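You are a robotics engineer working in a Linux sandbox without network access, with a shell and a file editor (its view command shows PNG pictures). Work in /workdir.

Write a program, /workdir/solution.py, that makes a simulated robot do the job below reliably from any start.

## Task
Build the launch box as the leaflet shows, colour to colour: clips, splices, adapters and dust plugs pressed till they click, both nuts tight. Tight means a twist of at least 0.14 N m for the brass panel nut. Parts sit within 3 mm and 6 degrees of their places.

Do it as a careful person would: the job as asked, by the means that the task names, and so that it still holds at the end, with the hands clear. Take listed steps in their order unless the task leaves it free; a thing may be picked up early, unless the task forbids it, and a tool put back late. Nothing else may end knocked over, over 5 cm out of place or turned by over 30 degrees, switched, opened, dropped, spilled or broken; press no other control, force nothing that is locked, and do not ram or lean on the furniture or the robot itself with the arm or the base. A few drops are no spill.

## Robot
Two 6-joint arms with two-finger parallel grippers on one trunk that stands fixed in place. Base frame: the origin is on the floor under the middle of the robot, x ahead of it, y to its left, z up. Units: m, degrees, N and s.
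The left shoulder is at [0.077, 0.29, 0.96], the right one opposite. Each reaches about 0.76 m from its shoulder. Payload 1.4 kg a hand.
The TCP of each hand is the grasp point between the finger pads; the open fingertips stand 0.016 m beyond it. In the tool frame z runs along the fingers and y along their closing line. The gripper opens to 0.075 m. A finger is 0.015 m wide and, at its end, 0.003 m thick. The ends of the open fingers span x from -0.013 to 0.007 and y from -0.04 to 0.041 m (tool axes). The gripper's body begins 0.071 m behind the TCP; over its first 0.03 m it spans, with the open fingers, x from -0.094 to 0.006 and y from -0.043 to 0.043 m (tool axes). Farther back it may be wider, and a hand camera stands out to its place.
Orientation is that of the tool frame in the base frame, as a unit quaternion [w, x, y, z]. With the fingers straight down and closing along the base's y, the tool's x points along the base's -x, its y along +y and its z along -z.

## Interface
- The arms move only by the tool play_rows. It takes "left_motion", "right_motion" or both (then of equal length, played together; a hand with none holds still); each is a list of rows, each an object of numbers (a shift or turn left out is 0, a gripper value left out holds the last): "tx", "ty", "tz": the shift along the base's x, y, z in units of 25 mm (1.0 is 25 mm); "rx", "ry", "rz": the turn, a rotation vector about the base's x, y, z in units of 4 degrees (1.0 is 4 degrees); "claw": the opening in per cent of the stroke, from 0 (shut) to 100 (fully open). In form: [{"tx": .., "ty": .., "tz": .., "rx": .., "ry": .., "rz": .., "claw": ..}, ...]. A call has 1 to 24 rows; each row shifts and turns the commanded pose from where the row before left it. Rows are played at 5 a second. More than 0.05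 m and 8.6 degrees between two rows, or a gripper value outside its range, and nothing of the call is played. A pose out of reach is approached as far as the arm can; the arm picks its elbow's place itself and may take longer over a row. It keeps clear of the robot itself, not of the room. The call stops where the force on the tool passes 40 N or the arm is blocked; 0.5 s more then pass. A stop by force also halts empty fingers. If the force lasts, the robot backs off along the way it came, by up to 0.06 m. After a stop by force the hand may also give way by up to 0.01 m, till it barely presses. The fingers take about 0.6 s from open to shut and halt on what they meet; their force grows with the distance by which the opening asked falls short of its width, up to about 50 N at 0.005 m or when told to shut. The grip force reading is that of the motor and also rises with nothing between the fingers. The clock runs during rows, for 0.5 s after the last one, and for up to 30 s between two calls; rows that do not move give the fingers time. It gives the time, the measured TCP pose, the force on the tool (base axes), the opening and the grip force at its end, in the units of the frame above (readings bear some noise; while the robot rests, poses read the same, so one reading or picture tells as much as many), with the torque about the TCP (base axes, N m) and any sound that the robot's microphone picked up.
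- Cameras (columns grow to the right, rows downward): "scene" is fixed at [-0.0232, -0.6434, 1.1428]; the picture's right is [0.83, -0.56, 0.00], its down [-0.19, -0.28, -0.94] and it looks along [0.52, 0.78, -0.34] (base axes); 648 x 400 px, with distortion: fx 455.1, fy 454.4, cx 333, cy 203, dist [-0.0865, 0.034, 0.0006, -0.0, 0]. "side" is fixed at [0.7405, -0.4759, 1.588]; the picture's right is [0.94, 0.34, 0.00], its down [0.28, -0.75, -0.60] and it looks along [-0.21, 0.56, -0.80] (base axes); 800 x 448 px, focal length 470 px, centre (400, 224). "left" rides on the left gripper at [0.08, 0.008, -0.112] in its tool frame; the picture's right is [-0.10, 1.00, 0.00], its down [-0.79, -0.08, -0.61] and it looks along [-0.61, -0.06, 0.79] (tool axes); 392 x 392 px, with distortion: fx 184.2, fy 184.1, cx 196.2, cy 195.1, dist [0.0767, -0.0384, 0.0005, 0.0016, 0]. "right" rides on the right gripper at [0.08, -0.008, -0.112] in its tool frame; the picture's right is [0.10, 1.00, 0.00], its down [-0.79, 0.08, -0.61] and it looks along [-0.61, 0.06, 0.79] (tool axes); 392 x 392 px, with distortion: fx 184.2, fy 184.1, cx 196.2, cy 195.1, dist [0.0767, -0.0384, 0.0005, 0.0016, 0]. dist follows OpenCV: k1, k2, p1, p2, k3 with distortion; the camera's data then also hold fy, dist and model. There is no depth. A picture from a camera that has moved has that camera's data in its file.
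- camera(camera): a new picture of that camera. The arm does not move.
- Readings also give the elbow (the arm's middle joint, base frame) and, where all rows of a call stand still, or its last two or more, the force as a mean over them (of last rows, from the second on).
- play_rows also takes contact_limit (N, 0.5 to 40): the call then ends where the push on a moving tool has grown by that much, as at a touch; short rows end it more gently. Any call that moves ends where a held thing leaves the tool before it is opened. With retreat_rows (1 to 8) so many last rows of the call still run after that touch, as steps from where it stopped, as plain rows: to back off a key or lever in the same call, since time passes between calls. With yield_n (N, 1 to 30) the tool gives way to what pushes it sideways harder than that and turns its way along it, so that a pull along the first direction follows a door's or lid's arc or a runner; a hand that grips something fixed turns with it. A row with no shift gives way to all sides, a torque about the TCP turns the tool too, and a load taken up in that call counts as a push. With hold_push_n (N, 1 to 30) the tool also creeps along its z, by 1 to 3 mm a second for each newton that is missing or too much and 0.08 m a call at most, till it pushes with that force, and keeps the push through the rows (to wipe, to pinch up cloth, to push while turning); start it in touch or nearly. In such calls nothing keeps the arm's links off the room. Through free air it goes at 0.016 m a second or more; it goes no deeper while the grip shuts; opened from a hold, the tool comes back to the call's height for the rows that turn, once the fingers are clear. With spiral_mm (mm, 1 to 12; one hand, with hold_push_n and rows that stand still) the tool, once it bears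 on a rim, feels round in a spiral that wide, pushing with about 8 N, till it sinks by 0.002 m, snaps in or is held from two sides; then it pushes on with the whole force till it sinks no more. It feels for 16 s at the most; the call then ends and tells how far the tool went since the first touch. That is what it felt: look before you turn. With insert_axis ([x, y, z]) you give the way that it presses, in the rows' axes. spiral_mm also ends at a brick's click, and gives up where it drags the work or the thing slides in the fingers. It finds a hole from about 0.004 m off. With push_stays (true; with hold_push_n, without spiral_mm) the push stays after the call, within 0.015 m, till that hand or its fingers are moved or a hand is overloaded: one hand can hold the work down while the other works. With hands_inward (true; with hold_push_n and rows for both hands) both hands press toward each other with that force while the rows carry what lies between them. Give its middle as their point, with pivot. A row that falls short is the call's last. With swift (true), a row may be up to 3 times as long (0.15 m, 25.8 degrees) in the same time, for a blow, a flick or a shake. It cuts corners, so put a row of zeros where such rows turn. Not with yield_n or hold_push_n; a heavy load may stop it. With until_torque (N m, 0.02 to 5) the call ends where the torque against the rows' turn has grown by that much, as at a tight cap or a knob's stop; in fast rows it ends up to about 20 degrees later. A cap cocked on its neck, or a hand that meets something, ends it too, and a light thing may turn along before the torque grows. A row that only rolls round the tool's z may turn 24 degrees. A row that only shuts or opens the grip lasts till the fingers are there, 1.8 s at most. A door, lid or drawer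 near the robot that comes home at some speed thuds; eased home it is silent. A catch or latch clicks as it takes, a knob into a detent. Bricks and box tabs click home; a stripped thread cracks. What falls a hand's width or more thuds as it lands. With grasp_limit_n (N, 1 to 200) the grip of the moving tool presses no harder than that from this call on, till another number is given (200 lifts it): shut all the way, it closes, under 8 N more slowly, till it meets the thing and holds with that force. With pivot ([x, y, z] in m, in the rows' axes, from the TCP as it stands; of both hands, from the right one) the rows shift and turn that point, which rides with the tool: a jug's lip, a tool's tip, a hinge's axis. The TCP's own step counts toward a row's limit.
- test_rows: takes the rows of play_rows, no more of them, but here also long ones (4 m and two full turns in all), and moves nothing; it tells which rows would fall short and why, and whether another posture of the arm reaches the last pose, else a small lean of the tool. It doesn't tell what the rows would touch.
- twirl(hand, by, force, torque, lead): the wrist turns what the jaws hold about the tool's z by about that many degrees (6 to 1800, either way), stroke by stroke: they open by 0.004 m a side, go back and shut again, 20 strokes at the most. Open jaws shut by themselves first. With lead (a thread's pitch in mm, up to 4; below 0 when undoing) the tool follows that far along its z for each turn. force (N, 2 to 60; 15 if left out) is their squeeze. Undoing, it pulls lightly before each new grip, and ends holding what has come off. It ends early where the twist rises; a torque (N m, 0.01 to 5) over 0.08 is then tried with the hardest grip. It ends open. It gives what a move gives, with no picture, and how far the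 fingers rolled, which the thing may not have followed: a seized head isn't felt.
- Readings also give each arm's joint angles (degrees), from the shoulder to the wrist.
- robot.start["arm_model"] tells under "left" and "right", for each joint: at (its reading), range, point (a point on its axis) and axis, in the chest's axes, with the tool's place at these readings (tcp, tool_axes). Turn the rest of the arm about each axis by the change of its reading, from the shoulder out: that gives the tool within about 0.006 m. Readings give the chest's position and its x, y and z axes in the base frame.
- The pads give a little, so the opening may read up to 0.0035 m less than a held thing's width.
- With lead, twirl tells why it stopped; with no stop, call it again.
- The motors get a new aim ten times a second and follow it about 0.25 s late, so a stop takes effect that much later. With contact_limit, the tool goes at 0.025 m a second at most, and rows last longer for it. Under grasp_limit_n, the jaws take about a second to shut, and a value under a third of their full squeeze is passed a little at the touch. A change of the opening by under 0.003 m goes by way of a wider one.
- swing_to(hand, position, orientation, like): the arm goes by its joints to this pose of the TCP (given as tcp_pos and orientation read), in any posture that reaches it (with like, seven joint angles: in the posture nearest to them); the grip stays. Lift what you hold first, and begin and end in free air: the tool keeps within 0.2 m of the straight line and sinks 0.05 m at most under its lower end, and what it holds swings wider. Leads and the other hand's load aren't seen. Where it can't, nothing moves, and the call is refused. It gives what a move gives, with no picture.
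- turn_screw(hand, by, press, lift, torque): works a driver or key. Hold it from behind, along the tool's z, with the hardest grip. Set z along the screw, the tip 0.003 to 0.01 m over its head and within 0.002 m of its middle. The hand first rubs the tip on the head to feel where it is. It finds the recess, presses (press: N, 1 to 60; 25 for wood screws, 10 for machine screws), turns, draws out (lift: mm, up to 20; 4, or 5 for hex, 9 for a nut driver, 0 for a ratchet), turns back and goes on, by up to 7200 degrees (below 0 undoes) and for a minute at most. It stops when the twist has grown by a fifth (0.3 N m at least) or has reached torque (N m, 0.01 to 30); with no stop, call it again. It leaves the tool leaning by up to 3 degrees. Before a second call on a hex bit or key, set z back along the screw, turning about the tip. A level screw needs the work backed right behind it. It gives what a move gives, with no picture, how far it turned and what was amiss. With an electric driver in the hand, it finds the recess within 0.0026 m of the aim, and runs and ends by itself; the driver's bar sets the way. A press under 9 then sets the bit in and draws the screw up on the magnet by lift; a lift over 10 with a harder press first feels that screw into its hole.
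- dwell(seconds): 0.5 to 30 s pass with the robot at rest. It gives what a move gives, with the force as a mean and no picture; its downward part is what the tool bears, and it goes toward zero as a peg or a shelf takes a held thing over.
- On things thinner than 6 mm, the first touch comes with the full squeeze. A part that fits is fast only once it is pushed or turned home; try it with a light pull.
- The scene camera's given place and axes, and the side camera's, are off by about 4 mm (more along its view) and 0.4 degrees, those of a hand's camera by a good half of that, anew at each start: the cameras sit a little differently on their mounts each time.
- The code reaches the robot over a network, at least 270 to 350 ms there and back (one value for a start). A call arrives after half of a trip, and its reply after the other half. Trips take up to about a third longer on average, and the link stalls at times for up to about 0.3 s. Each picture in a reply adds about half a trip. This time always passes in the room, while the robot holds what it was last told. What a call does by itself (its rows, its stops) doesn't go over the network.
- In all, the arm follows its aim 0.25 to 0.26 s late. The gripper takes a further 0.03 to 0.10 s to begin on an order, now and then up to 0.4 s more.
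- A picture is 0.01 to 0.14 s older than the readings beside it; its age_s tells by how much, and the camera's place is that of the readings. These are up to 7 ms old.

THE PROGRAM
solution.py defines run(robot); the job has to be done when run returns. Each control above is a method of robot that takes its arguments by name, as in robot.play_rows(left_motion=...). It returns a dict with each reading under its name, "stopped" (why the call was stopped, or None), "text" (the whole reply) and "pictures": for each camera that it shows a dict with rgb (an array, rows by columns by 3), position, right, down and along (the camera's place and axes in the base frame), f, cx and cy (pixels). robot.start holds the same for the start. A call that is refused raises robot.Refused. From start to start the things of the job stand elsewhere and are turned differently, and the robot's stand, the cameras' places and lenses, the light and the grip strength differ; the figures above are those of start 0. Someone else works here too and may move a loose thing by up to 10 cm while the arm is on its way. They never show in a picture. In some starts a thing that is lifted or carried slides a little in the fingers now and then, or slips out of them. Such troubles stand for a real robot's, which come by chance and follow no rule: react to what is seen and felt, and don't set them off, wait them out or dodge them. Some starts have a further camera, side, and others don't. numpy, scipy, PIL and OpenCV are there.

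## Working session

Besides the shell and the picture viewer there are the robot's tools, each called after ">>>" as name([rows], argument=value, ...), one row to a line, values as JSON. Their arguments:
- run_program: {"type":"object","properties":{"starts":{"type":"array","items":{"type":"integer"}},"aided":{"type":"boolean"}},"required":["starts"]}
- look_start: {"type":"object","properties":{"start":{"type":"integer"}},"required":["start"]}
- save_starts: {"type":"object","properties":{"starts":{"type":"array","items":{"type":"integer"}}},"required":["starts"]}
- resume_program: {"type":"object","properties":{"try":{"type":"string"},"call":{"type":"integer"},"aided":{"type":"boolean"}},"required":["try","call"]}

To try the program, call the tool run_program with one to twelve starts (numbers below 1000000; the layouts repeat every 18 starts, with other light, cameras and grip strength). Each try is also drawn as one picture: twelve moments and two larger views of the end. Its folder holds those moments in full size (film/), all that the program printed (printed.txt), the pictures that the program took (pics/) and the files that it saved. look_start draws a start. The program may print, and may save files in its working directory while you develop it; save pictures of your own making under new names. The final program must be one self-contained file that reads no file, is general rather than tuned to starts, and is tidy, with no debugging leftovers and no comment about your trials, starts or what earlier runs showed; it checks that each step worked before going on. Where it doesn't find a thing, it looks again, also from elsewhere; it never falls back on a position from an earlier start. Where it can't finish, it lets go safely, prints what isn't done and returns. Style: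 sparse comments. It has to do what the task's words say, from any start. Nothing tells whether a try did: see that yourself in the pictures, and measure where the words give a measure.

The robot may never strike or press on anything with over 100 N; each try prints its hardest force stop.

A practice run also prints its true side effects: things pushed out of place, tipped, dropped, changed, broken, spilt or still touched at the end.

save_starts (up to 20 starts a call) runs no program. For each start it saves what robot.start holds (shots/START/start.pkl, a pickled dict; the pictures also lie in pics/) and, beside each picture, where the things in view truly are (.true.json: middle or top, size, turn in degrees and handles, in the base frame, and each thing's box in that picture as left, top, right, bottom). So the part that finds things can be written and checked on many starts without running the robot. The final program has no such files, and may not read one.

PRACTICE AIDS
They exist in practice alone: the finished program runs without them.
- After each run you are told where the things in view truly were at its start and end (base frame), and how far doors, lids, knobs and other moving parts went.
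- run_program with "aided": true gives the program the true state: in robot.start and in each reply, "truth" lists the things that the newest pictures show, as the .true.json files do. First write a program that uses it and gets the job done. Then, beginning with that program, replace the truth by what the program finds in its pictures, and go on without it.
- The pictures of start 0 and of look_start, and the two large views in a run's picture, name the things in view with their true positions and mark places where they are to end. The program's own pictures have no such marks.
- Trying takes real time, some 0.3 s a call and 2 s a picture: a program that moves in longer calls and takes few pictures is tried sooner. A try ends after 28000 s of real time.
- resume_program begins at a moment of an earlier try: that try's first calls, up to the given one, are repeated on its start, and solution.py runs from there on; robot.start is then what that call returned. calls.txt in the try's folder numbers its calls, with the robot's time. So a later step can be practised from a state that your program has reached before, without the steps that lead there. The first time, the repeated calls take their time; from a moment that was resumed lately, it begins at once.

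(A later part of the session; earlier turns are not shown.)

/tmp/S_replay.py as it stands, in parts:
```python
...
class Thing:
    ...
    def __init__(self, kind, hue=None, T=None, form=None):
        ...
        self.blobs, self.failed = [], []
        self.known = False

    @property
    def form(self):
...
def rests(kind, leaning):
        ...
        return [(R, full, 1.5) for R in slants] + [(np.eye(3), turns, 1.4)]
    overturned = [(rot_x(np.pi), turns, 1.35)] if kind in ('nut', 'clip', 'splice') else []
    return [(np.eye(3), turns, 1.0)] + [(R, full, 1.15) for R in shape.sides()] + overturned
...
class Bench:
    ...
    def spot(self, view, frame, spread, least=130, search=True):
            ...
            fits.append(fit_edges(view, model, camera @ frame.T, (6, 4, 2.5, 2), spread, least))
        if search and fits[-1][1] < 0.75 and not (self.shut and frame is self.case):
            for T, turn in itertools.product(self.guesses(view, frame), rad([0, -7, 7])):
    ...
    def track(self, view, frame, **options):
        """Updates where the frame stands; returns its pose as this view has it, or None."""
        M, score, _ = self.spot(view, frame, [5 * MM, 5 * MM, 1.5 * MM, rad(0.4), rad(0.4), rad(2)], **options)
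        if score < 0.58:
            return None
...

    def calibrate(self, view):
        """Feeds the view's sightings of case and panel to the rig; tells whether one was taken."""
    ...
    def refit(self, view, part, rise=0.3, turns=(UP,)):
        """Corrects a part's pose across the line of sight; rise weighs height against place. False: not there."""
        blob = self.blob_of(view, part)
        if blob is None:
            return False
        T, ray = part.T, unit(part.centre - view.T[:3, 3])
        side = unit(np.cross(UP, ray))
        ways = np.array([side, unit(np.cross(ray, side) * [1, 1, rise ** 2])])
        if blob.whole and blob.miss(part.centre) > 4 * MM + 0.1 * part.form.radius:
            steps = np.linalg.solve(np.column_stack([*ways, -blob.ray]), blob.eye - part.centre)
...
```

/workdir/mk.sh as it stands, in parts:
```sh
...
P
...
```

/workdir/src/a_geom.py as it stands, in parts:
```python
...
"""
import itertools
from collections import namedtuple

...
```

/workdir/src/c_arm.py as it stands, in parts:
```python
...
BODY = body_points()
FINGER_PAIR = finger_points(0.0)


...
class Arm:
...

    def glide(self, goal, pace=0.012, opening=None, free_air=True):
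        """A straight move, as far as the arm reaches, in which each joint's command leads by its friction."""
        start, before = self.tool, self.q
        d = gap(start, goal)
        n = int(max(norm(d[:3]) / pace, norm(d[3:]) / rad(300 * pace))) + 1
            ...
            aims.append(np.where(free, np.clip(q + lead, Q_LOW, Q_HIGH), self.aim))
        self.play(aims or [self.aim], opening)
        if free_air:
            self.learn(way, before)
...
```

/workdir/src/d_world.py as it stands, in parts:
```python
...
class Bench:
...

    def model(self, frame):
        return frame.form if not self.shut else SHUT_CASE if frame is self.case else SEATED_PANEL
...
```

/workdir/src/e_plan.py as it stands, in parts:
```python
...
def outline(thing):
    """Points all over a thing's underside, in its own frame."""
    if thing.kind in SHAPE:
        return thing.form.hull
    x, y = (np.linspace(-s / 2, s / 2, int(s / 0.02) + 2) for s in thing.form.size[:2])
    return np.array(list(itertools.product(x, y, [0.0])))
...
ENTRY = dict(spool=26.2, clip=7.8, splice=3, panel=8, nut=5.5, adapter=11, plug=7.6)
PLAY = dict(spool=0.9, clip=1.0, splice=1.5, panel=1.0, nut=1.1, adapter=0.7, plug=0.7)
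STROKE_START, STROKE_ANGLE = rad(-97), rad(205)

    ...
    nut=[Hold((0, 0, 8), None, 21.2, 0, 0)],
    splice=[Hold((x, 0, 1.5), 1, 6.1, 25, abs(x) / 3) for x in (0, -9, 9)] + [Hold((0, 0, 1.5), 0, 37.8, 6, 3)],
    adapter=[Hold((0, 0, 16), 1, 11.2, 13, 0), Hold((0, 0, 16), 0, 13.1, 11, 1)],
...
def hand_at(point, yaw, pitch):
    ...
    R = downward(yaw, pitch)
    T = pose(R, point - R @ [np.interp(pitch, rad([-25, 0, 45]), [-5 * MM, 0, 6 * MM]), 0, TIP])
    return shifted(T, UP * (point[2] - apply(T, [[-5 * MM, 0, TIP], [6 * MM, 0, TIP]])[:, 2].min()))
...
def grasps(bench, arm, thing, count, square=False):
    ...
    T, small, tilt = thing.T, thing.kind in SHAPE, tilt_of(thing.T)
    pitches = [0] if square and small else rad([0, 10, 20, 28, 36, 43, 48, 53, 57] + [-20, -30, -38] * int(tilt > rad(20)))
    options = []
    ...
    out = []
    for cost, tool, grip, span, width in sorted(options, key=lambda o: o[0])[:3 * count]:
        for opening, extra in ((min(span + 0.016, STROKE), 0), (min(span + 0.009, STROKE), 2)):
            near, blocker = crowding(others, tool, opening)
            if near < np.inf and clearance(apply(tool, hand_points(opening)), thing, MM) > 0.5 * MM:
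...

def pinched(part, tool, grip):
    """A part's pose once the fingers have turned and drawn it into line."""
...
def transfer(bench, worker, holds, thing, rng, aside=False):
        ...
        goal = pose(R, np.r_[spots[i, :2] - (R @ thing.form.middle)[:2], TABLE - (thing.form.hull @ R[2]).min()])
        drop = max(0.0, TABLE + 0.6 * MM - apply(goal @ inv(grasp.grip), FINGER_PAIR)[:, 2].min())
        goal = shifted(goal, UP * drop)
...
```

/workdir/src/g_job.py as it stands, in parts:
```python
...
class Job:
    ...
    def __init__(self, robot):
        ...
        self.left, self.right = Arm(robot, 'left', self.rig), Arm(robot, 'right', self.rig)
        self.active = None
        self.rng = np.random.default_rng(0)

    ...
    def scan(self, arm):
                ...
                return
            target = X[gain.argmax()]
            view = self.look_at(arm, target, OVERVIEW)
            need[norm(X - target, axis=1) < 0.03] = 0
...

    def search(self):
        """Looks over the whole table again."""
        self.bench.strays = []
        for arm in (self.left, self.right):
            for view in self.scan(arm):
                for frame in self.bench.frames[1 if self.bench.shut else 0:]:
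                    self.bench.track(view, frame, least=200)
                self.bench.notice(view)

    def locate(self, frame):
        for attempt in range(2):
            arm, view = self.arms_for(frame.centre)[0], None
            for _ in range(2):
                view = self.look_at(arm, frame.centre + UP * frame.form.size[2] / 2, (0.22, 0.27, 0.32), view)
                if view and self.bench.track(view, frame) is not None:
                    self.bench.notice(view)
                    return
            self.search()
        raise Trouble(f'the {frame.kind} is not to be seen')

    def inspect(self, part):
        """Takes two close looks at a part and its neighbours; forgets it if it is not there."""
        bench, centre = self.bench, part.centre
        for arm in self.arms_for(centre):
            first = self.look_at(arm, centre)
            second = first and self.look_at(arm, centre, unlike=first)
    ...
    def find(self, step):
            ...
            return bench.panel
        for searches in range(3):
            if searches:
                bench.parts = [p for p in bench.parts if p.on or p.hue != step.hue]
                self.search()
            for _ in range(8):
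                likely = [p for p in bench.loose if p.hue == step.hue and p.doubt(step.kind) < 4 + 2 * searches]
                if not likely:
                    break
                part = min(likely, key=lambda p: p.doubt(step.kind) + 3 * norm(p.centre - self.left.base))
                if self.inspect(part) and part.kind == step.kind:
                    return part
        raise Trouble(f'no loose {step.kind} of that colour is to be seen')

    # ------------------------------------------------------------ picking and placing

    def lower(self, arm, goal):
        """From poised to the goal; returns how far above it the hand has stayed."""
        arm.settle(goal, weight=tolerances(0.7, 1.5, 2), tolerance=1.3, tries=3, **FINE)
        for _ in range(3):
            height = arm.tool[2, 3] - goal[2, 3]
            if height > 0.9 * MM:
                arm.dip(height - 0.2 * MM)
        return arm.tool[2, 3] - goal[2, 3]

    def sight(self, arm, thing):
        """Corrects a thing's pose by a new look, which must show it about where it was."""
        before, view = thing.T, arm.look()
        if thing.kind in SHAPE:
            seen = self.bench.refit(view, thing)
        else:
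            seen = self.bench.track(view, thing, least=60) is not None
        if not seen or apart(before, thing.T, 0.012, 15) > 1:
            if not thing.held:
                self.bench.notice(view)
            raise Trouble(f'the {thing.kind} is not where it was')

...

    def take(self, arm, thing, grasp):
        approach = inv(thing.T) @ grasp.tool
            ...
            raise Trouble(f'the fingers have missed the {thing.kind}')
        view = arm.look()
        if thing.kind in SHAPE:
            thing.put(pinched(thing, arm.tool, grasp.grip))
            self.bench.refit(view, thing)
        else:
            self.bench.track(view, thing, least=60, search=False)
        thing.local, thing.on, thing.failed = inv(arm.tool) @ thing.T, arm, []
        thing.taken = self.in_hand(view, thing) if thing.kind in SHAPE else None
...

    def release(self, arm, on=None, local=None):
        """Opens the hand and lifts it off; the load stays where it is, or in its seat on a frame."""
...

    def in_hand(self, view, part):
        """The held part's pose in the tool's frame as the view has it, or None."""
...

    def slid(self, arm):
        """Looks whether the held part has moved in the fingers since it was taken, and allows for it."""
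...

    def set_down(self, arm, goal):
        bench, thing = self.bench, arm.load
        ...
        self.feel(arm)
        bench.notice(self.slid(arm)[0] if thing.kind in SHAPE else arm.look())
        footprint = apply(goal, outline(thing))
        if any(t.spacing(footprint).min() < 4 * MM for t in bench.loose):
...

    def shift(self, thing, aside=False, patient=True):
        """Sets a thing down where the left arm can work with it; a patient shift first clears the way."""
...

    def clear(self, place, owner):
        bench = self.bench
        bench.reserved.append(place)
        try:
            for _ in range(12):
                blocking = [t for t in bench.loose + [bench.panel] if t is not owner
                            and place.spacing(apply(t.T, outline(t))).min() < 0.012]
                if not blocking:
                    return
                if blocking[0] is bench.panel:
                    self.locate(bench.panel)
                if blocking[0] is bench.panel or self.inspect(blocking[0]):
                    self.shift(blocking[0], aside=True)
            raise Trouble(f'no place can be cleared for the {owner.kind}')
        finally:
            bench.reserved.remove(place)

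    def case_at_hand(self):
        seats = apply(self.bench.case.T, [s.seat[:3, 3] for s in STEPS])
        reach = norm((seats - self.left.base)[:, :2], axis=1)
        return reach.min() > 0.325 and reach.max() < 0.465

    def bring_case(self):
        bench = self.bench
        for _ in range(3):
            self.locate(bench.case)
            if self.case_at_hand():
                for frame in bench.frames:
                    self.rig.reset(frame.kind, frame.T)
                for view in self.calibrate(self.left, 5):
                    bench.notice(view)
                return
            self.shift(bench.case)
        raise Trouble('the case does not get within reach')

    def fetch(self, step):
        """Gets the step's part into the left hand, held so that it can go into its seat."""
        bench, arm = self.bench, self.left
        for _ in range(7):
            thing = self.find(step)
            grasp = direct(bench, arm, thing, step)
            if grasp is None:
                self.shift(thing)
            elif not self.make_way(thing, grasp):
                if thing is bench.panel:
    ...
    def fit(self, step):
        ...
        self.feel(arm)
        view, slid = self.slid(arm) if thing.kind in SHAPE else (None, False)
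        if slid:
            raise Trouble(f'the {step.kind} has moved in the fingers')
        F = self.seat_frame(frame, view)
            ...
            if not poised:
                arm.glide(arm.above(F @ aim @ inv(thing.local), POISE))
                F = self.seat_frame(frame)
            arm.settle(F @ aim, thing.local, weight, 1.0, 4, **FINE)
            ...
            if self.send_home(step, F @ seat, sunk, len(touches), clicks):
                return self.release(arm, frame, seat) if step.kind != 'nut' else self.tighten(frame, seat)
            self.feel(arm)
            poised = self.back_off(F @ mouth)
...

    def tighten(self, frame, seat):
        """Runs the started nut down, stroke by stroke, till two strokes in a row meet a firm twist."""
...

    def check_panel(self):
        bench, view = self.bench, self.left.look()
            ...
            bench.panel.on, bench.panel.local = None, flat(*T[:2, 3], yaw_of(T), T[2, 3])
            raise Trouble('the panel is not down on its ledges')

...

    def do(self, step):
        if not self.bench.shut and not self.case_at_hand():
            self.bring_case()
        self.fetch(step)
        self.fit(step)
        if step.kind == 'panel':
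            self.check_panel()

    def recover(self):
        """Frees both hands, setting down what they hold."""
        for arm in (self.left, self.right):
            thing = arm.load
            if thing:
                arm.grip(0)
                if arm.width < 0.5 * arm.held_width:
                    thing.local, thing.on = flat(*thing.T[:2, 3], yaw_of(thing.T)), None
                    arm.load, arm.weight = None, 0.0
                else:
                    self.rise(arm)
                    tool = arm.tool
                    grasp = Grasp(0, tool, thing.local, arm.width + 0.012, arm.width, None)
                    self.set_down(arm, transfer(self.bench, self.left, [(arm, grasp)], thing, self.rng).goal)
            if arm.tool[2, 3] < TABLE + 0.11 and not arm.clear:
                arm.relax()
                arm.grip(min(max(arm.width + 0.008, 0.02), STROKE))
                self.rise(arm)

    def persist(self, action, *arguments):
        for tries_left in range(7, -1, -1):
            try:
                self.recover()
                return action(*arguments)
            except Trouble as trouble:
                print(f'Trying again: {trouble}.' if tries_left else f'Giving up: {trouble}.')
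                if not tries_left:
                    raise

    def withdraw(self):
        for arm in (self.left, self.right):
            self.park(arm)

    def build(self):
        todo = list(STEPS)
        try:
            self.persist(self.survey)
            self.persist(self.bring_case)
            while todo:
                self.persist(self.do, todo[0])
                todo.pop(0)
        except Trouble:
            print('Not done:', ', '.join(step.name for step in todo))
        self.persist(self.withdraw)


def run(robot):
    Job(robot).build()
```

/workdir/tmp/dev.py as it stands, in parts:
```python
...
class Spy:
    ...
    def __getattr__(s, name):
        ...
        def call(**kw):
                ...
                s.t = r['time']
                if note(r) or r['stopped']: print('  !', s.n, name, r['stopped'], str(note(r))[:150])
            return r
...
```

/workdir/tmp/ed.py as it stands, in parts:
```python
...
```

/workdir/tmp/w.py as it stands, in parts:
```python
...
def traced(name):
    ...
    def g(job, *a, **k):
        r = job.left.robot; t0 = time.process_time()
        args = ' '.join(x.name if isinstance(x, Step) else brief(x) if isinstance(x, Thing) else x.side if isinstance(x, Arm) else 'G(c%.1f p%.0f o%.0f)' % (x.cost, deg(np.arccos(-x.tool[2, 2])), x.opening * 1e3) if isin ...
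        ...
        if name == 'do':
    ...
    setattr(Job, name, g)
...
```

```bash
cd /workdir/tmp; python3 - <<'E'
from ed import *
# ---- world
sub(D,"if kind in ('nut', 'clip', 'splice') else []","if kind in ('nut', 'clip') else []")
sub(D,"if search and fits[-1][1] < 0.75 and not (self.shut and frame is self.case):","if search and fits[-1][1] < 0.75:")
sub(D,'''        M, score, _ = self.spot(view, frame, [5 * MM, 5 * MM, 1.5 * MM, rad(0.4), rad(0.4), rad(2)], **options)
''','''        if self.shut and frame is self.case:
            return self.under_panel(view, self.track(view, self.panel, **options))
        M, score, _ = self.spot(view, frame, [5 * MM, 5 * MM, 1.5 * MM, rad(0.4), rad(0.4), rad(2)], **options)
''')
sub(D,"    def calibrate(self, view):",'''    def under_panel(self, view, P):
        """The shut case's pose, given the panel's: they differ only by the play between them."""
        if P is None:
            return None
        T = P @ inv(self.panel.local)
        M, score, _ = fit_edges(view, SHUT_CASE, inv(view.T) @ T, (2.5, 2), [0.3 * MM] * 2 + [1e-6] * 3 + [0.003], 60)
        return view.T @ M if score > 0.5 and norm(gap(T, view.T @ M)[:3]) < 2 * MM else T

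    def calibrate(self, view):''')
sub(D,'''        blob = self.blob_of(view, part)
        if blob is None:
            return False
        T, ray''','''        blob = None if part.held else self.blob_of(view, part)
        if blob is None and not part.held:
            return False
        T, ray''')
sub(D,"        if blob.whole and blob.miss(","        if blob and blob.whole and blob.miss(")
sub(D,"        self.known = False\n","        self.known = False\n        self.turned, self.draws = 0.0, 0\n")
E
cat > t44.py <<'E'
from replay import *
for run,a,b in (('027_start7',838,1000),('027_start11',546,900),('027_start1',735,1085),('027_start0',536,800),('027_start17',729,1000)):
    L=logs(run); print(run)
    for i,l in enumerate(L):
        if a<=l['n']<=b and 'seat_frame' in l['tag']:
            bb,v,arm=scene(l)
            nut=[np.array(t['centre'])*1e3 for t in l['truth'] or [] if 'nut' in t['name'] and t['centre'][2]>.804]
            held=arm.load.centre*1e3; F0=l['T']@l['spot'][0][1]
            P=bb.track(v,bb.panel,least=60); F=bb.track(v,bb.case,least=60)
            if F is None: print(i,'none'); continue
            st=min((np.array([x,y,58])*MM for x,y in STUDS),key=lambda s:norm(apply(F,s)*1e3-held))
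            f=lambda F:(held-UP*8.85-apply(F,st)*1e3).round(1)
            print(i,l['n'],'old',f(F0),'panel',f(P@inv(bb.panel.local)),'new',f(F),'true',nut)
E
python3 t44.py | sed 's/array//g'
```

```text
027_start7
152 844 old [-1.4 -0.9  4.1] panel [-2.3  2.2 -0.1] new [-3.2  1.7 -0.1] true [([484., 294., 808.])]
153 850 old [ 1.1 -3.2  4.4] panel [ 0.6  0.7 -0.8] new [-0.2  0.3 -0.8] true [([487., 294., 807.])]
027_start11
100 566 old [ 1.9 -1.3  7.9] panel [ 0.2 -2.2  4.5] new [-0.6 -3.5  4.5] true [([417., 575., 811.])]
101 581 old [2.3 2.3 3.8] panel [0.6 1.1 0.6] new [0.6 1.1 0.6] true [([417., 579., 807.])]
125 851 old [ 0.4 -0.8  3.7] panel [ 0.9 -0.3  3.2] new [ 0.4 -1.2  3.2] true [([419., 403., 809.])]
126 861 old [ 2.8 -2.5  1.6] panel [ 3.1 -1.9  1.2] new [ 2.6 -3.   1.2] true [([421., 402., 807.])]
127 878 old [0.4 1.1 3.2] panel [0.9 1.7 2.7] new [0.4 0.7 2.7] true [([420., 404., 810.])]
128 893 old [-0.2  1.   0.2] panel [-1.   1.1 -0. ] new [-0.4  0.6 -0. ] true [([418., 404., 807.])]
027_start1
92 758 old [0.  3.  4.8] panel [0.6 2.9 4.3] new [0.2 3.3 4.2] true [([417., 405., 812.])]
93 770 old [ 0.6 -0.5 -0.6] panel [ 0.9 -1.  -0.9] new [ 0.6 -0.2 -0.9] true [([417., 402., 807.])]
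115 1040 old [-0.8  1.8  5.5] panel [-3.   3.1  1. ] new [-3.   3.1  1. ] true [([378., 575., 809.])]
116 1055 old [-0.3  3.5  3.3] panel [-2.6  4.1 -0.5] new [-2.6  4.1 -0.5] true [([379., 576., 807.])]
117 1076 old [0.8 1.1 3.7] panel [-1.4  2.4 -0.6] new [-1.4  2.4 -0.6] true [([380., 575., 807.])]
027_start0
97 547 old [0.6 0.6 4.1] panel [-1.6  2.4  0.8] new [-2.   1.4  0.8] true [([350., 568., 807.])]
98 551 old [1.  1.5 4.6] panel [-1.1  3.3  0.8] new [-1.4  2.4  0.8] true [([351., 569., 807.])]
99 568 old [-1.7 -0.9  4. ] panel [-4.1  0.7  0.7] new [-4.4 -0.2  0.7] true [([348., 567., 808.])]
100 583 old [-1.4  2.2  0. ] panel [-0.8  2.9  0.6] new [-1.1  2.   0.6] true [([352., 569., 807.])]
101 602 old [-1.   3.8 -0.1] panel [0.1 4.4 0.5] new [-0.2  3.6  0.5] true [([353., 571., 807.])]
102 623 old [-2.4  2.  -0.2] panel [-1.3  2.8  0.3] new [-1.7  1.9  0.3] true [([351., 569., 807.])]
103 640 old [0.6 3.9 8. ] panel [1.6 5.  7.8] new [1.2 4.1 7.8] true [([354., 571., 815.])]
104 644 old [-0.2 -0.9  0. ] panel [ 0.7  0.3 -0.1] new [ 0.3 -0.7 -0.1] true [([353., 566., 807.])]
027_start17
112 743 old [-0.   3.1  2.5] panel [0.6 5.4 0.3] new [-0.3  4.4  0.3] true [([387., 493., 808.])]
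113 757 old [0.  0.5 2.2] panel [1.1 2.7 0.9] new [0.2 1.8 0.9] true [([388., 491., 808.])]
135 955 old [1.1 1.1 6.4] panel [1.5 2.  5.1] new [1.1 0.9 5.1] true [([465., 334., 813.])]
136 958 old [-0.3 -0.1  0.5] panel [ 0.2  0.8 -0.9] new [-0.2 -0.3 -0.9] true [([464., 333., 807.])]
```

```bash
cd /workdir/tmp; python3 - <<'E'
from ed import *
# ---- arm
sub(C,'''    def glide(self, goal, pace=0.012, opening=None, free_air=True):
        """A straight move, as far as the arm reaches, in which each joint's command leads by its friction."""
        start, before = self.tool, self.q
''','''    def glide(self, goal, pace=0.012, free_air=True, start=None):
        """A straight move, as far as the arm reaches, in which each joint's command leads by its friction."""
        start, before = self.tool if start is None else start, self.q
''')
sub(C,"        self.play(aims or [self.aim], opening)\n","        self.play(aims or [self.aim])\n")
# ---- plan
sub(E,"nut=1.1, adapter","nut=1.6, adapter")
sub(E,"splice=[Hold((x, 0, 1.5), 1, 6.1, 25, abs(x) / 3) for x in (0, -9, 9)] + [Hold((0, 0, 1.5), 0, 37.8, 6, 3)],",
      "splice=[Hold((x, 0, 2), 1, 6.1, 25, abs(x) / 3) for x in (0, -9, 9)] + [Hold((0, 0, 1.5), 0, 37.8, 6, 3)],")
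sub(E,"[-5 * MM, 0, 6 * MM]), 0, TIP])","[-5 * MM, -MM, 6 * MM]), 0, TIP])")
sub(E,"rad([0, 10, 20, 28, 36, 43, 48, 53, 57] +","rad([0, 10, 20, 28, 36, 43, 48, 53] +")
sub(E,'''[:3 * count]:
        for opening, extra in''','''[:3 * count]:
        cost += 8 * (small and not bench.in_plain_sight(apply(tool, arm.camera[:3, 3]), thing.centre, 8 * MM))
        for opening, extra in''')
sub(E,"apply(goal @ inv(grasp.grip), FINGER_PAIR)[:, 2].min())","apply(goal @ inv(grasp.grip), finger_points(grasp.width + 0.012))[:, 2].min())")
sub(E,"def pinched(part",'''def drawing(bench, arm, thing):
    """Where the shut fingers, rolled on their side, bear on a far thing's top; and the shift that brings it nearer."""
    out, others = unit((thing.centre - arm.base) * [1, 1, 0]), [t for t in bench.things if t is not thing]
    point = thing.centre - out * (0.048 if thing is bench.panel else 0.0)
    point[2] = TABLE + 0.2 - thing.form.cast(apply(inv(thing.T), point * [1, 1, 0] + UP * (TABLE + 0.2)), -thing.T[2:3, :3])[0][0]
    point[2] = point[2] if np.isfinite(point[2]) else thing.hull[:, 2].max()
    options = []
    for roll, pitch, slant in itertools.product(rad([-85, -60, 60, 85]), rad(range(32, 61, 2)), rad([0, -30, 30])):
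        R = downward(bearing(out), pitch) @ rot_z(roll)
        tool, shift = pose(R, point - R @ FINGER_PAIR[(FINGER_PAIR @ R[2]).argmin()]), rot_z(slant) @ out * -0.075
        cost = arm.strain(tool) + arm.strain(shifted(tool, shift)) + pitch / rad(20) + abs(slant) / rad(15)
        if cost < np.inf:
            cost += sum(min(crowding(others, shifted(tool, s * shift), 0)[0], 40 if s else np.inf) for s in (0, 0.5, 1))
            options.append((cost, tool, shift))
    if not options or min(o[0] for o in options) == np.inf:
        raise Trouble(f'the {thing.kind} is out of reach')
    return min(options, key=lambda o: o[0])[1:]


def pinched(part''')
sub(C,"FINGER_PAIR = finger_points(0.0)\n","FINGER_PAIR = finger_points(0.0)\n") 
# ---- job
sub(G,"        self.active = None\n","        self.active, self.fitted, self.unsure = None, {}, False\n")
sub(G,"            target = X[gain.argmax()]\n","            target = X[np.argmax(gain * self.rng.uniform(0.8, 1, len(X)) / (0.5 + norm(X - arm.tool[:3, 3], axis=1)))]\n")
cut(G,"    def search(self):","    def inspect(self",'''    def search(self):
        """Looks over the whole table again, pausing after each view."""
        self.bench.strays = []
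        for arm in sorted((self.left, self.right), key=lambda a: a is not self.active):
            for view in self.scan(arm):
                for frame in self.bench.frames[1 if self.bench.shut else 0:]:
                    self.bench.track(view, frame, least=200)
                self.bench.notice(view)
                yield view

    def locate(self, frame):
        """Takes a good look at case or panel; returns its pose as seen."""
        tried = np.full(3, np.inf)
        for _ in itertools.chain([None], self.search(), self.search()):
            if norm(frame.centre - tried) > 0.01:
                arm, view, tried = self.arms_for(frame.centre)[0], None, frame.centre
                for _ in range(3):
                    view = self.look_at(arm, frame.centre + UP * frame.form.size[2] / 2, (0.22, 0.27, 0.32), view)
                    T = view and self.bench.track(view, frame)
                    if T is not None:
                        self.bench.notice(view)
                        return T
        raise Trouble(f'the {frame.kind} is not to be seen')

''')
cut(G,"        for searches in range(3):","    # ------------------------------------------------------------ picking",'''        for searches in range(3):
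            for _ in self.search() if searches else [None]:
                for _ in range(8):
                    likely = [p for p in bench.loose if p.hue == step.hue and p.doubt(step.kind) < 4 + 2 * searches]
                    if not likely:
                        break
                    part = min(likely, key=lambda p: p.doubt(step.kind) + 3 * norm(p.centre - self.left.base))
                    if self.inspect(part) and part.kind == step.kind:
                        return part
            for part in bench.loose:
                part.known &= part.hue != step.hue or not searches
        raise Trouble(f'no loose {step.kind} of that colour is to be seen')

''')
cut(G,"    def lower(self","    def sight(",'''    def lower(self, arm, goal):
        """From poised to the goal; returns how far above it the hand has stayed."""
        weight = tolerances(0.7, 1.5, 2)
        arm.settle(goal, weight=weight, tolerance=1.3, tries=3, **FINE)
        for _ in range(3):
            height = arm.tool[2, 3] - goal[2, 3]
            if not -1.5 * MM < height < 0.9 * MM:
                arm.dip(height - 0.2 * MM)
        return arm.tool[2, 3] - goal[2, 3]

    def poise(self, arm, goal, grip=np.eye(4)):
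        """Brings the hand to where a dip ends at the goal."""
        above = arm.above(goal @ inv(grip), POISE)
        arm.glide(above)
        arm.settle(above @ grip, grip, tolerances(3, 4, 6), tries=3)

''')
sub(G,'''        if thing.kind in SHAPE:
            seen = self.bench.refit(view, thing)
''','''        if thing.kind in SHAPE:
            seen = not self.bench.in_plain_sight(view.T[:3, 3], thing.centre, 4 * MM) or self.bench.refit(view, thing)
''')
sub(G,'''            if not thing.held:
                self.bench.notice(view)
''','''            self.bench.notice(view)
''')
cut(G,"    def take(self","        view = arm.look()\n        if thing.kind in SHAPE:\n            thing.put",'''    def approach(self, arm, thing, tool, opening):
        """Poises the hand over a thing, looking twice on the way; returns the tool's pose, corrected."""
        relative = inv(thing.T) @ tool
        over = thing.hull[:, 2].max() + 0.018 - apply(tool, [0, 0, TIP])[2]
        hover = shifted(tool, UP * over)
        self.travel(arm, hover if arm.strain(hover) < np.inf else arm.above(tool, over), opening)
        self.sight(arm, thing)
        goal = thing.T @ relative
        if abs(gap(arm.tool, goal)[:3] @ goal[:3, 1]) > 2.5 * MM:
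            arm.glide(shifted(goal, UP * over))
        self.poise(arm, goal)
        self.sight(arm, thing)
        return thing.T @ relative

    def close_on(self, arm, thing, grasp):
        goal = self.approach(arm, thing, grasp.tool, grasp.opening)
        thing.failed.append(grasp.tool)
        if self.lower(arm, goal) > 3 * MM:
            raise Trouble(f'the fingers do not get down beside the {thing.kind}')
        arm.settle(goal, weight=tolerances(1.5, 90, 4), tries=1, joints=(0, 5))
        arm.relax()
        arm.grip(0, grasp_limit_n=35 if thing.kind in SHAPE else 200)
        if arm.width < max(0.5 * grasp.width, grasp.width - 6 * MM):
            raise Trouble(f'the fingers have missed the {thing.kind}')
        thing.failed = []

    def take(self, arm, thing, grasp):
        self.close_on(arm, thing, grasp)
''')
sub(G,"thing.local, thing.on, thing.failed = inv(arm.tool) @ thing.T, arm, []","thing.local, thing.on = inv(arm.tool) @ thing.T, arm")
cut(G,"    def release(self","    def in_hand(",'''    def let_go(self, arm, by):
        arm.relax()
        arm.grip(min(arm.width + by, STROKE))
        self.rise(arm)

    def release(self, arm, on=None, local=None):
        """Opens the hand and lifts it off; the load stays where it is, or in its seat on a frame."""
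        thing = arm.load
        thing.local, thing.on = thing.T if on is None else local, on
        arm.load, arm.weight = None, 0.0
        self.let_go(arm, 0.008 if on else 0.012)

''')
cut(G,"    def slid(self","    def set_down(",'''    def follow(self, view, part):
        """Allows for a held part's sliding in the fingers; tells whether it still sits well in them."""
        now, middle = self.in_hand(view, part), pose(p=part.form.middle)
        if now is None or part.taken is None:
            return now is not None
        before = part.taken
        if apart(before @ middle, now @ middle, 1.8 * MM, 9) > 1:
            part.local, part.taken = now @ inv(before) @ part.local, now
        return apart(before @ middle, now @ middle, 5 * MM, 14) < 1

''')
sub(G,"        bench.notice(self.slid(arm)[0] if thing.kind in SHAPE else arm.look())\n",'''        view = arm.look()
        if thing.kind in SHAPE:
            self.follow(view, thing)
        bench.notice(view)
''')
cut(G,"    def shift(self","    def clear(self",'''    def draw_near(self, thing):
        """Bears on a thing that is too far off for a good grasp and slides it toward the robot."""
        arm = min((self.left, self.right), key=lambda a: norm(thing.centre - a.base))
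        tool, shift = drawing(self.bench, arm, thing)
        thing.draws += 1
        pressed = shifted(self.approach(arm, thing, tool, 0.0), -UP * (0.02 if thing is self.bench.panel else 0.008))
        arm.settle(pressed, weight=tolerances(1, 4, 6), tries=2, **FINE)
        arm.dip(arm.tool[2, 3] - pressed[2, 3])
        arm.glide(shifted(pressed, shift), 0.005, False, pressed)
        self.rise(arm)
        thing.put(shifted(thing.T, shift / 2))
        self.bench.notice(self.look_at(arm, thing.centre) or arm.look())

    def shift(self, thing, aside=False, patient=True):
        """Sets a thing down where the left arm can work with it; a patient shift first clears the way."""
        bench = self.bench
        holds = [(arm, g) for arm in (self.left, self.right) for g in grasps(bench, arm, thing, 40)]
        far = min(norm((thing.centre - arm.base)[:2]) for arm in (self.left, self.right))
        low = thing.hull[:, 2].max() < TABLE + 0.015
        if thing is not bench.case and (far > 0.63 and not holds or far > (0.665 if low else 0.695) and thing.draws < 2):
            return self.draw_near(thing)
        move = transfer(bench, self.left, holds, thing, self.rng, aside)
        if patient and self.make_way(thing, move.grasp):
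            return
        if thing.kind not in SHAPE:
            relative = inv(thing.T) @ move.grasp.tool
            self.clear(Thing('place', T=move.goal, form=thing.form), thing)
            move = move._replace(grasp=move.grasp._replace(tool=thing.T @ relative))
        self.take(move.arm, thing, move.grasp)
        self.set_down(move.arm, move.goal)
        if thing.kind not in SHAPE and apply(self.locate(thing), outline(thing))[:, 2].max() > TABLE + 8 * MM:
            with bench.keeping_off(Thing('place', T=thing.T, form=thing.form)) as place:
                self.shift(thing)
            bench.notice(self.look_at(self.left, place.centre, OVERVIEW) or self.left.look())

''')
cut(G,"    def clear(self","    def case_at_hand",'''    def clear(self, place, owner):
        bench = self.bench
        with bench.keeping_off(place):
            for _ in range(12):
                blocking = [t for t in bench.loose + [bench.panel] if t is not owner and not t.on
                            and place.spacing(apply(t.T, outline(t))).min() < 0.012]
                if not blocking:
                    return
                if blocking[0] is bench.panel:
                    self.locate(bench.panel)
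                if blocking[0] is bench.panel or self.inspect(blocking[0]):
                    self.shift(blocking[0], aside=True)
        raise Trouble(f'no place can be cleared for the {owner.kind}')

    def slide_case(self):
        """Slides the shut case back within reach by the panel's handle."""
        bench, arm, case = self.bench, self.left, self.bench.case
        spots, costs = places(bench, case, self.rng, False)
        costs += norm(spots[:, :2] - case.T[:2, 3], axis=1) / 0.01 + abs(wrap(spots[:, 2] - yaw_of(case.T))) / rad(5)
        goal = flat(*spots[costs.argmin()])
        self.clear(Thing('place', T=goal, form=CASE), case)
        self.locate(case)
        options = [(g.cost + arm.strain(goal @ inv(case.T) @ g.tool), g) for g in grasps(bench, arm, bench.panel, 20, True)]
        if not options:
            raise Trouble('the handle is out of reach')
        self.close_on(arm, bench.panel, min(options, key=lambda o: o[0])[1])
        grip = inv(arm.tool) @ case.T
        aim = goal @ inv(grip)
        for _ in range(2):
            arm.glide(aim, 0.005, False)
            aim = shifted(aim, (goal - arm.tool @ grip)[:3, 3] * [1, 1, 0])
        case.put(flat(*(arm.tool @ grip)[:2, 3], yaw_of(arm.tool @ grip)))
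        self.let_go(arm, 0.012)

''')
cut(G,"    def bring_case(self","    def fetch(self",'''    def bring_case(self):
        bench = self.bench
        self.locate(bench.case)
        for _ in range(4):
            if self.case_at_hand():
                return
            if bench.shut:
                self.slide_case()
            else:
                self.shift(bench.case)
            self.locate(bench.case)
        raise Trouble('the case does not get within reach')

    def prepare(self):
        """Brings the case to hand and calibrates the left arm there."""
        self.bring_case()
        for frame in self.bench.frames:
            self.rig.reset(frame.kind, frame.T)
        for view in self.calibrate(self.left, 5):
            self.bench.notice(view)

''')
sub(G,"        for _ in range(7):\n            thing = self.find(step)","        for _ in range(9):\n            thing = self.find(step)")
sub(G,'''        view, slid = self.slid(arm) if thing.kind in SHAPE else (None, False)
        if slid:
''','''        view = arm.look()
        if thing.kind in SHAPE and not self.follow(view, thing):
''')
sub(G,"                arm.glide(arm.above(F @ aim @ inv(thing.local), POISE))\n","                self.poise(arm, F @ aim, thing.local)\n")
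sub(G,"                return self.release(arm, frame, seat) if step.kind != 'nut' else self.tighten(frame, seat)\n",
 "                self.fitted[step.name] = thing\n                return self.release(arm, frame, shifted(seat, UP * entry * (step.kind == 'nut')))\n")
cut(G,"    def tighten(self","    def check_panel",'''    def tighten(self, step):
        """Runs a started nut down, stroke by stroke, till the thread is used up and the twist stays firm."""
        arm, nut, firm = self.left, self.fitted[step.name], 0

        def start_at(F, yaw):
            return hand_at((F @ nut.local)[:3, 3] + UP * 8 * MM, yaw, 0)

        def off_start(yaw):
            q = arm.solve(start_at(self.bench.case.T, yaw))
            return np.inf if q is None else abs(q[5] - STROKE_START)

        yaw = min(rad(range(0, 360, 3)), key=off_start)
        self.travel(arm, shifted(start_at(self.bench.case.T, yaw), UP * 0.025), 0.036)
        self.poise(arm, start_at(self.seat_frame(self.bench.case), yaw))
        for _ in range(20):
            F = self.seat_frame(self.bench.case)
            start, axis = start_at(F, yaw), (F @ nut.local)[:3, 3]
            arm.settle(start, weight=tolerances(1.2, 2, 10), tries=2)
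            arm.relax()
            arm.grip(0, grasp_limit_n=30)
            if arm.width < 0.016:
                self.bench.parts.remove(self.fitted.pop(step.name))
                raise Trouble('the nut has come off its stud')
            late, before = nut.turned > THREAD - rad(350), arm.q[5]
            reply = arm.roll(start, -STROKE_ANGLE, axis, until_torque=0.18 if late else 0.4)
            angle = arm.q[5] - before
            self.stroked(nut, angle, reply)
            nut.turned += angle
            nut.local = shifted(step.seat, UP * ENTRY['nut'] * MM * max(0.0, 1 - nut.turned / THREAD))
            firm = firm + 1 if late and reply['stopped'] and (not firm or angle < rad(45)) else 0
            if firm == 3:
                return self.let_go(arm, 0.015)
            arm.relax()
            arm.grip(0.036)
            arm.roll(turned(start, -UP * angle, axis), angle, axis, pace=0.12, swift=True)
        raise Trouble('the nut does not get tight')

    def stroked(self, *a):
        pass

''')
sub(E,"STROKE_START, STROKE_ANGLE = rad(-97), rad(205)","STROKE_START, STROKE_ANGLE, THREAD = rad(-97), rad(205), rad(1620)")
sub(G,"            raise Trouble('the panel is not down","            del self.fitted[PANEL_STEP.name]\n            raise Trouble('the panel is not down")
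cut(G,"    def do(self","    def withdraw",'''    def do(self, step):
        if self.unsure or not self.case_at_hand():
            self.bring_case()
        if step.name not in self.fitted:
            self.fetch(step)
            self.fit(step)
        if step.kind == 'panel':
            self.check_panel()
        if step.kind == 'nut':
            self.tighten(step)

    def recover(self):
        """Frees both hands, setting down what they hold."""
        for arm in (self.left, self.right):
            thing = arm.load
            if thing:
                arm.grip(0)
                if arm.width < 0.5 * arm.held_width:
                    thing.local, thing.on = flat(*thing.T[:2, 3], yaw_of(thing.T)), None
                    arm.load, arm.weight = None, 0.0
                else:
                    self.rise(arm)
                    grasp = Grasp(0, arm.tool, thing.local, arm.width + 0.012, arm.width, None)
                    self.set_down(arm, transfer(self.bench, self.left, [(arm, grasp)], thing, self.rng).goal)
            if arm.tool[2, 3] < TABLE + 0.11 and not arm.clear:
                self.let_go(arm, max(0.008, 0.02 - arm.width))

    def persist(self, action, *arguments):
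        for tries_left in range(7, -1, -1):
            try:
                self.recover()
                action(*arguments)
                self.unsure = False
                return
            except Trouble as trouble:
                self.unsure = True
                print(f'Trying again: {trouble}.' if tries_left else f'Giving up: {trouble}.')
                if not tries_left:
                    raise

''')
cut(G,"    def build(self","def run(robot)",'''    def build(self):
        todo = list(STEPS)
        try:
            self.persist(self.survey)
            self.persist(self.prepare)
            while todo:
                self.persist(self.do, todo[0])
                todo.pop(0)
        except Trouble:
            print('Not done:', ', '.join(step.name for step in todo))
        with contextlib.suppress(Trouble):
            self.persist(self.withdraw)


''')
sub(A,"import itertools\n","import contextlib\nimport itertools\n")
sub(D,"    def model(self, frame):",'''    @contextlib.contextmanager
    def keeping_off(self, place):
        """Nothing is set down on the place meanwhile."""
        self.reserved.append(place)
        try:
            yield place
        finally:
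            self.reserved.remove(place)

    def model(self, frame):''')
# ---- dev wrapper
sub('tmp/w.py',"'survey search bring_case locate inspect take set_down shift clear fit tighten do'","'survey search bring_case locate inspect take set_down shift clear fit tighten do draw_near slide_case'")
sub('tmp/w.py',"Job.touched = touched\n","""Job.touched = touched
def stroked(job, nut, angle, reply): print('         stroke %.0f total %.0f Tz %.2f' % (deg(angle), deg(angle + nut.turned), reply['left_torque'][2]), 'F', np.array(reply['left_force']), (reply['stopped'] or '')[11:40])
Job.stroked = stroked
_follow = Job.follow
def follow(job, view, part):
    b = part.taken; now = job.in_hand(view, part); ok = _follow(job, view, part); m = pose(p=part.form.middle)
    if not ok or part.taken is not b: print('         slid', ok, None if now is None or b is None else gap(b @ m, now @ m) / np.repeat([MM, rad(1)], 3), 'pic', view.index)
    return ok
Job.follow = follow
""")
sub('tmp/w.py',"if note(r)" if False else "    r = Spy(robot); job = Job(r); JOB.append(job)\n    if PLAN: STEPS[:] = PLAN(int(abs(robot.start['left_tcp_pos'][0]) * 1e4))\n    try: job.build()\n",
"""    r = Spy(robot)
    if RESUME:
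        register(); job = pickle.load(open('/workdir/runs/%s/%s.pkl' % RESUME, 'rb')); r.n = int(RESUME[1][3:]); r.t = robot.start.get('time', 0); MAXT[1] += r.t
        for a in (job.left, job.right): a.robot = r
    else: job = Job(r)
    JOB.append(job)
    try: (PLAN or Job.build)(job)
""")
sub('tmp/w.py',"def save(job, name):\n    if 'S' not","def register():\n    if 'S' not")
sub('tmp/w.py',"    r = job.left.robot\n    for a in (job.left, job.right): a.robot = None","def save(job, name):\n    register(); r = job.left.robot\n    for a in (job.left, job.right): a.robot = None")
sub('tmp/w.py',"PLAN = None\n","PLAN = RESUME = None\n")
sub('tmp/w.py',"MAXT = [8, 1500]","MAXT = [14, 4500]")
sub('tmp/w.py',"if name in ('do', 'search', 'set_down', 'shift')","if name in ('do', 'search', 'set_down', 'shift', 'inspect')")
sub('tmp/dev.py',"if note(r) or r['stopped']:","if note(r) or r['stopped'] and 'torque grew' not in r['stopped']:")
E
cat > plan.py <<'E'
def PLAN(job):
    job.persist(job.survey); b = job.bench
    def far(t): return min(norm((t.centre - a.base)[:2]) for a in (job.left, job.right))
    save(job, 'st_%d' % job.left.robot.n)
    for t in sorted([t for t in b.loose + [b.panel] if far(t) > .662], key=far)[::-1][:3]:
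        def go():
            for _ in range(4):
                u = t if t is b.panel else min([p for p in b.loose if p.hue == t.hue], key=lambda p: norm(p.centre - t.centre))
                if u is b.panel: job.locate(u)
                elif not job.inspect(u): continue
                print('FAR', far(u), [(x['name'], x['centre'], x['tilt']) for x in job.left.robot.truth or [] if norm(np.array(x['centre']) - u.centre) < .03])
                if far(u) < .6: return
                job.shift(u)
        try: job.persist(go)
        except Trouble: pass
    job.withdraw()
MAXT[:] = [5, 800]
E
cd ..; ./mk.sh tmp/dev.py tmp/w.py; export OMP_NUM_THREADS=1 OPENBLAS_NUM_THREADS=1; cat tmp/fake.py | head -70; python3 tmp/fake.py 3 > /tmp/f.txt; grep -v "inspect\|->" /tmp/f.txt | cut -c1-150 | tail -30
```

```text
2527 solution.py
"""Kinematic stand-in for logic tests: python3 tmp/fake.py START [seed]"""
import sys, pickle, time, importlib.util, os
import numpy as np, cv2
sys.path.insert(0, '/workdir/tmp')
from truth import truth
spec = importlib.util.spec_from_file_location('S', os.environ.get('SOL', '/workdir/solution.py')); S = importlib.util.module_from_spec(spec); sys.modules['S'] = S; spec.loader.exec_module(S)
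from S import pose, rot, rot_x, rot_y, rot_z, inv, apply, forward, inverse, rad, norm, unit, UP, MM, TABLE, SIGN, flat, Rotation, shifted, tilt_of, yaw_of, wrap
KIND = {'plug': 'plug', 'adapter': 'adapter', 'nut': 'nut', 'clip': 'clip', 'splice': 'splice', 'spool': 'spool', 'case': 'case', 'panel': 'panel'}
COL = dict(nut='brass', clip='red', splice='purple')
WIDTH = dict(spool=55, clip=23, nut=20.7)
class Th:
    def __init__(s, kind, colour, T, form=None):
        s.kind, s.colour, s.local, s.on = kind, colour, T, None; s.form = form or (S.Solids(S.case_solids()) if kind == 'case' else S.Solids(S.panel_solids()) if kind == 'panel' else S.SHAPE[kind]); s.fast = False; s.turn = 0
    @property
    def T(s): return s.local if s.on is None else s.on.T @ s.local
class FArm:
    def __init__(s, side, q, rng):
        s.side, s.q, s.aim, s.w, s.held = side, q.copy(), q.copy(), .075, None; s.off = rng.normal(0, 1, 6) * rad([.4, .5, .6, 2, 1, 2]); s.cmd = forward(side, q); s.tz = 0; s.lash = np.zeros(6)
    @property
    def T(s): return forward(s.side, s.q + s.off + s.lash)
class Fake:
    class Refused(Exception): pass
    def __init__(s, n, seed=0):
        s.rng = rng = np.random.default_rng(n * 100 + seed); st = pickle.load(open(f'/workdir/shots/{n % 18}/start.pkl', 'rb')); s.t = 0; s.pics = 0; s.heard = ''
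        s.things = []
        for t in truth(n % 18):
            kind = KIND.get(t['name'].split()[-1])
            if not kind: continue
            th = Th(kind, COL.get(kind, t['name'].split()[0]), None); R = rot_z(rad(t['yaw'])); c = np.array(t['centre'])
            if t['tilt'] > 60 and kind in ('adapter', 'plug', 'nut'): R = R @ th.form.sides()[0]
            th.local = pose(R, np.r_[c[:2], TABLE - (th.form.hull @ R.T)[:, 2].min()] - (R @ th.form.middle) * [1, 1, 0]); s.things.append(th)
        s.case, s.panel = [next(t for t in s.things if t.kind == k) for k in ('case', 'panel')]
        for kind, colour in (('adapter', 'teal'), ('plug', 'teal'), ('tray', 'white')):
            if any(t.kind == kind and t.colour == colour for t in s.things): continue
            while True:
                p = np.array([rng.uniform(.36, .66), rng.uniform(-.38, .1), TABLE])
                if min(t.form.distances(apply(inv(t.T), p[None]))[0] for t in s.things) > (.08 if kind == 'tray' else .05): break
            s.things.append(Th(kind, colour, flat(p[0], p[1], rng.uniform(-3, 3)), S.Solids([S.box(0, 0, 0, 6, 70, 70, 'white')]) if kind == 'tray' else None))
        s.arms = {}; s.cam = {}; s.pic0 = st['pictures']
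        for h in ('left', 'right'):
            j, e = st[h + '_joint angles'], SIGN[h]; q = rad([e * j[0], j[1], j[3], j[4], e * (j[5] - 90), e * j[6]]); s.arms[h] = FArm(h, q, rng); s.cam[h] = inv(forward(h, q)) @ S.View(st['pictures'][h]).T
        v = S.View(st['pictures']['left']); s.rays = {h: S.View(st['pictures'][h]).rays(np.stack(np.meshgrid(np.arange(392), np.arange(392)), -1).reshape(-1, 2)) for h in s.arms}
        s.start = s.reply(); s.start['pictures'] = st['pictures']; s.events = []
    def reply(s, stopped=None):
        r = dict(stopped=stopped, text=s.heard, time=s.t); s.heard = ''
        for h, a in s.arms.items():
            T = forward(h, a.q); *xyz, w = Rotation.from_matrix(T[:3, :3]).as_quat(); d = np.degrees(a.q); e = SIGN[h]
            r.update({h + '_tcp_pos': T[:3, 3].round(4).tolist(), h + '_orientation': np.round([w, *xyz], 3).tolist(), h + '_force': [0, 0, 0], h + '_torque': [0, 0, a.tz], h + '_grip_width': round(a.w, 4), h + '_grip_force': 0,
                      h + '_joint angles': np.round([e * d[0], d[1], 0, d[2], d[3], 90 + e * d[4], e * d[5]], 1).tolist()})
        return r
    def seats(s, th):
        k = th.kind
        if k in ('spool', 'clip'): return [(s.case, flat(x * MM, y * MM, 0, z * MM), e * MM, t * MM) for c, (x, y) in S.HUBS.items() for z, e, t in [(4, 23.2, 2) if k == 'spool' else (30.5, 7.8, 1.1)]]
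        if k == 'splice': return [(s.case, flat(x * MM, y * MM, 0, .0165), .003, .0019) for x, y in S.CRADLES]
        if k == 'panel': return [(s.case, flat(0, 0, 0, .05), .008, .0012)]
        if k == 'nut': return [(s.case, flat(x * MM, y * MM, 0, .0525), .0055, .0015) for x, y in S.STUDS]
        if k in ('adapter', 'plug'): return [(s.panel, flat(x * MM, y * MM, 0, z * MM), e * MM, .001) for x, y in S.PORTS.values() for z, e in [(-9, 11) if k == 'adapter' else (9, 7.6)]]
        return []
    def support(s, th, T, pushed=False):
        """height by which th at T must rise; the seat it is in"""
        for f, L, entry, tol in s.seats(th):
            D = inv(f.T @ L) @ T; d = norm(D[:2, 3]); yaw = 0 if th.kind in ('spool', 'clip', 'nut') else abs(wrap(yaw_of(D), 2 * np.pi if th.kind == 'panel' else np.pi))
            if d < .008 and D[2, 3] < entry + .02:
                inside = getattr(th, 'inside', False) and D[2, 3] < entry
                if inside or d < tol and yaw < rad(.8 if th.kind == 'panel' else 5) and tilt_of(D) < rad(7):
                    stop = 0 if pushed or th.fast or th.kind in ('spool', 'panel') else .002
                    if th.kind == 'nut': stop = .005 - th.turn / 360 * MM
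                    th.inside = D[2, 3] < entry - .0003
                    return stop - D[2, 3], (f, L)
                return entry - D[2, 3], None
   [fake] 268 fitted yellow spool
   [fake] 314 fitted orange spool
   [fake] 348 fitted red clip
   [fake] 525 fitted purple splice
   [fake] 682 fitted port panel
   [fake] 750 fitted brass nut
   [fake] 1339 fitted blue adapter
   [fake] 1424 fitted green adapter
   [fake] 1507 fitted beige adapter
   [fake] 1594 fitted teal adapter
   [fake] 1915 fitted blue plug
   [fake] 1958 fitted green plug
   [fake] 2081 fitted beige plug
   [fake] 2168 fitted teal plug
troubles 2 last teal dust plug
FAKE 3 sim 2178 real 69 pics 349 fitted 17 tight [np.False_, np.False_] hits []
```

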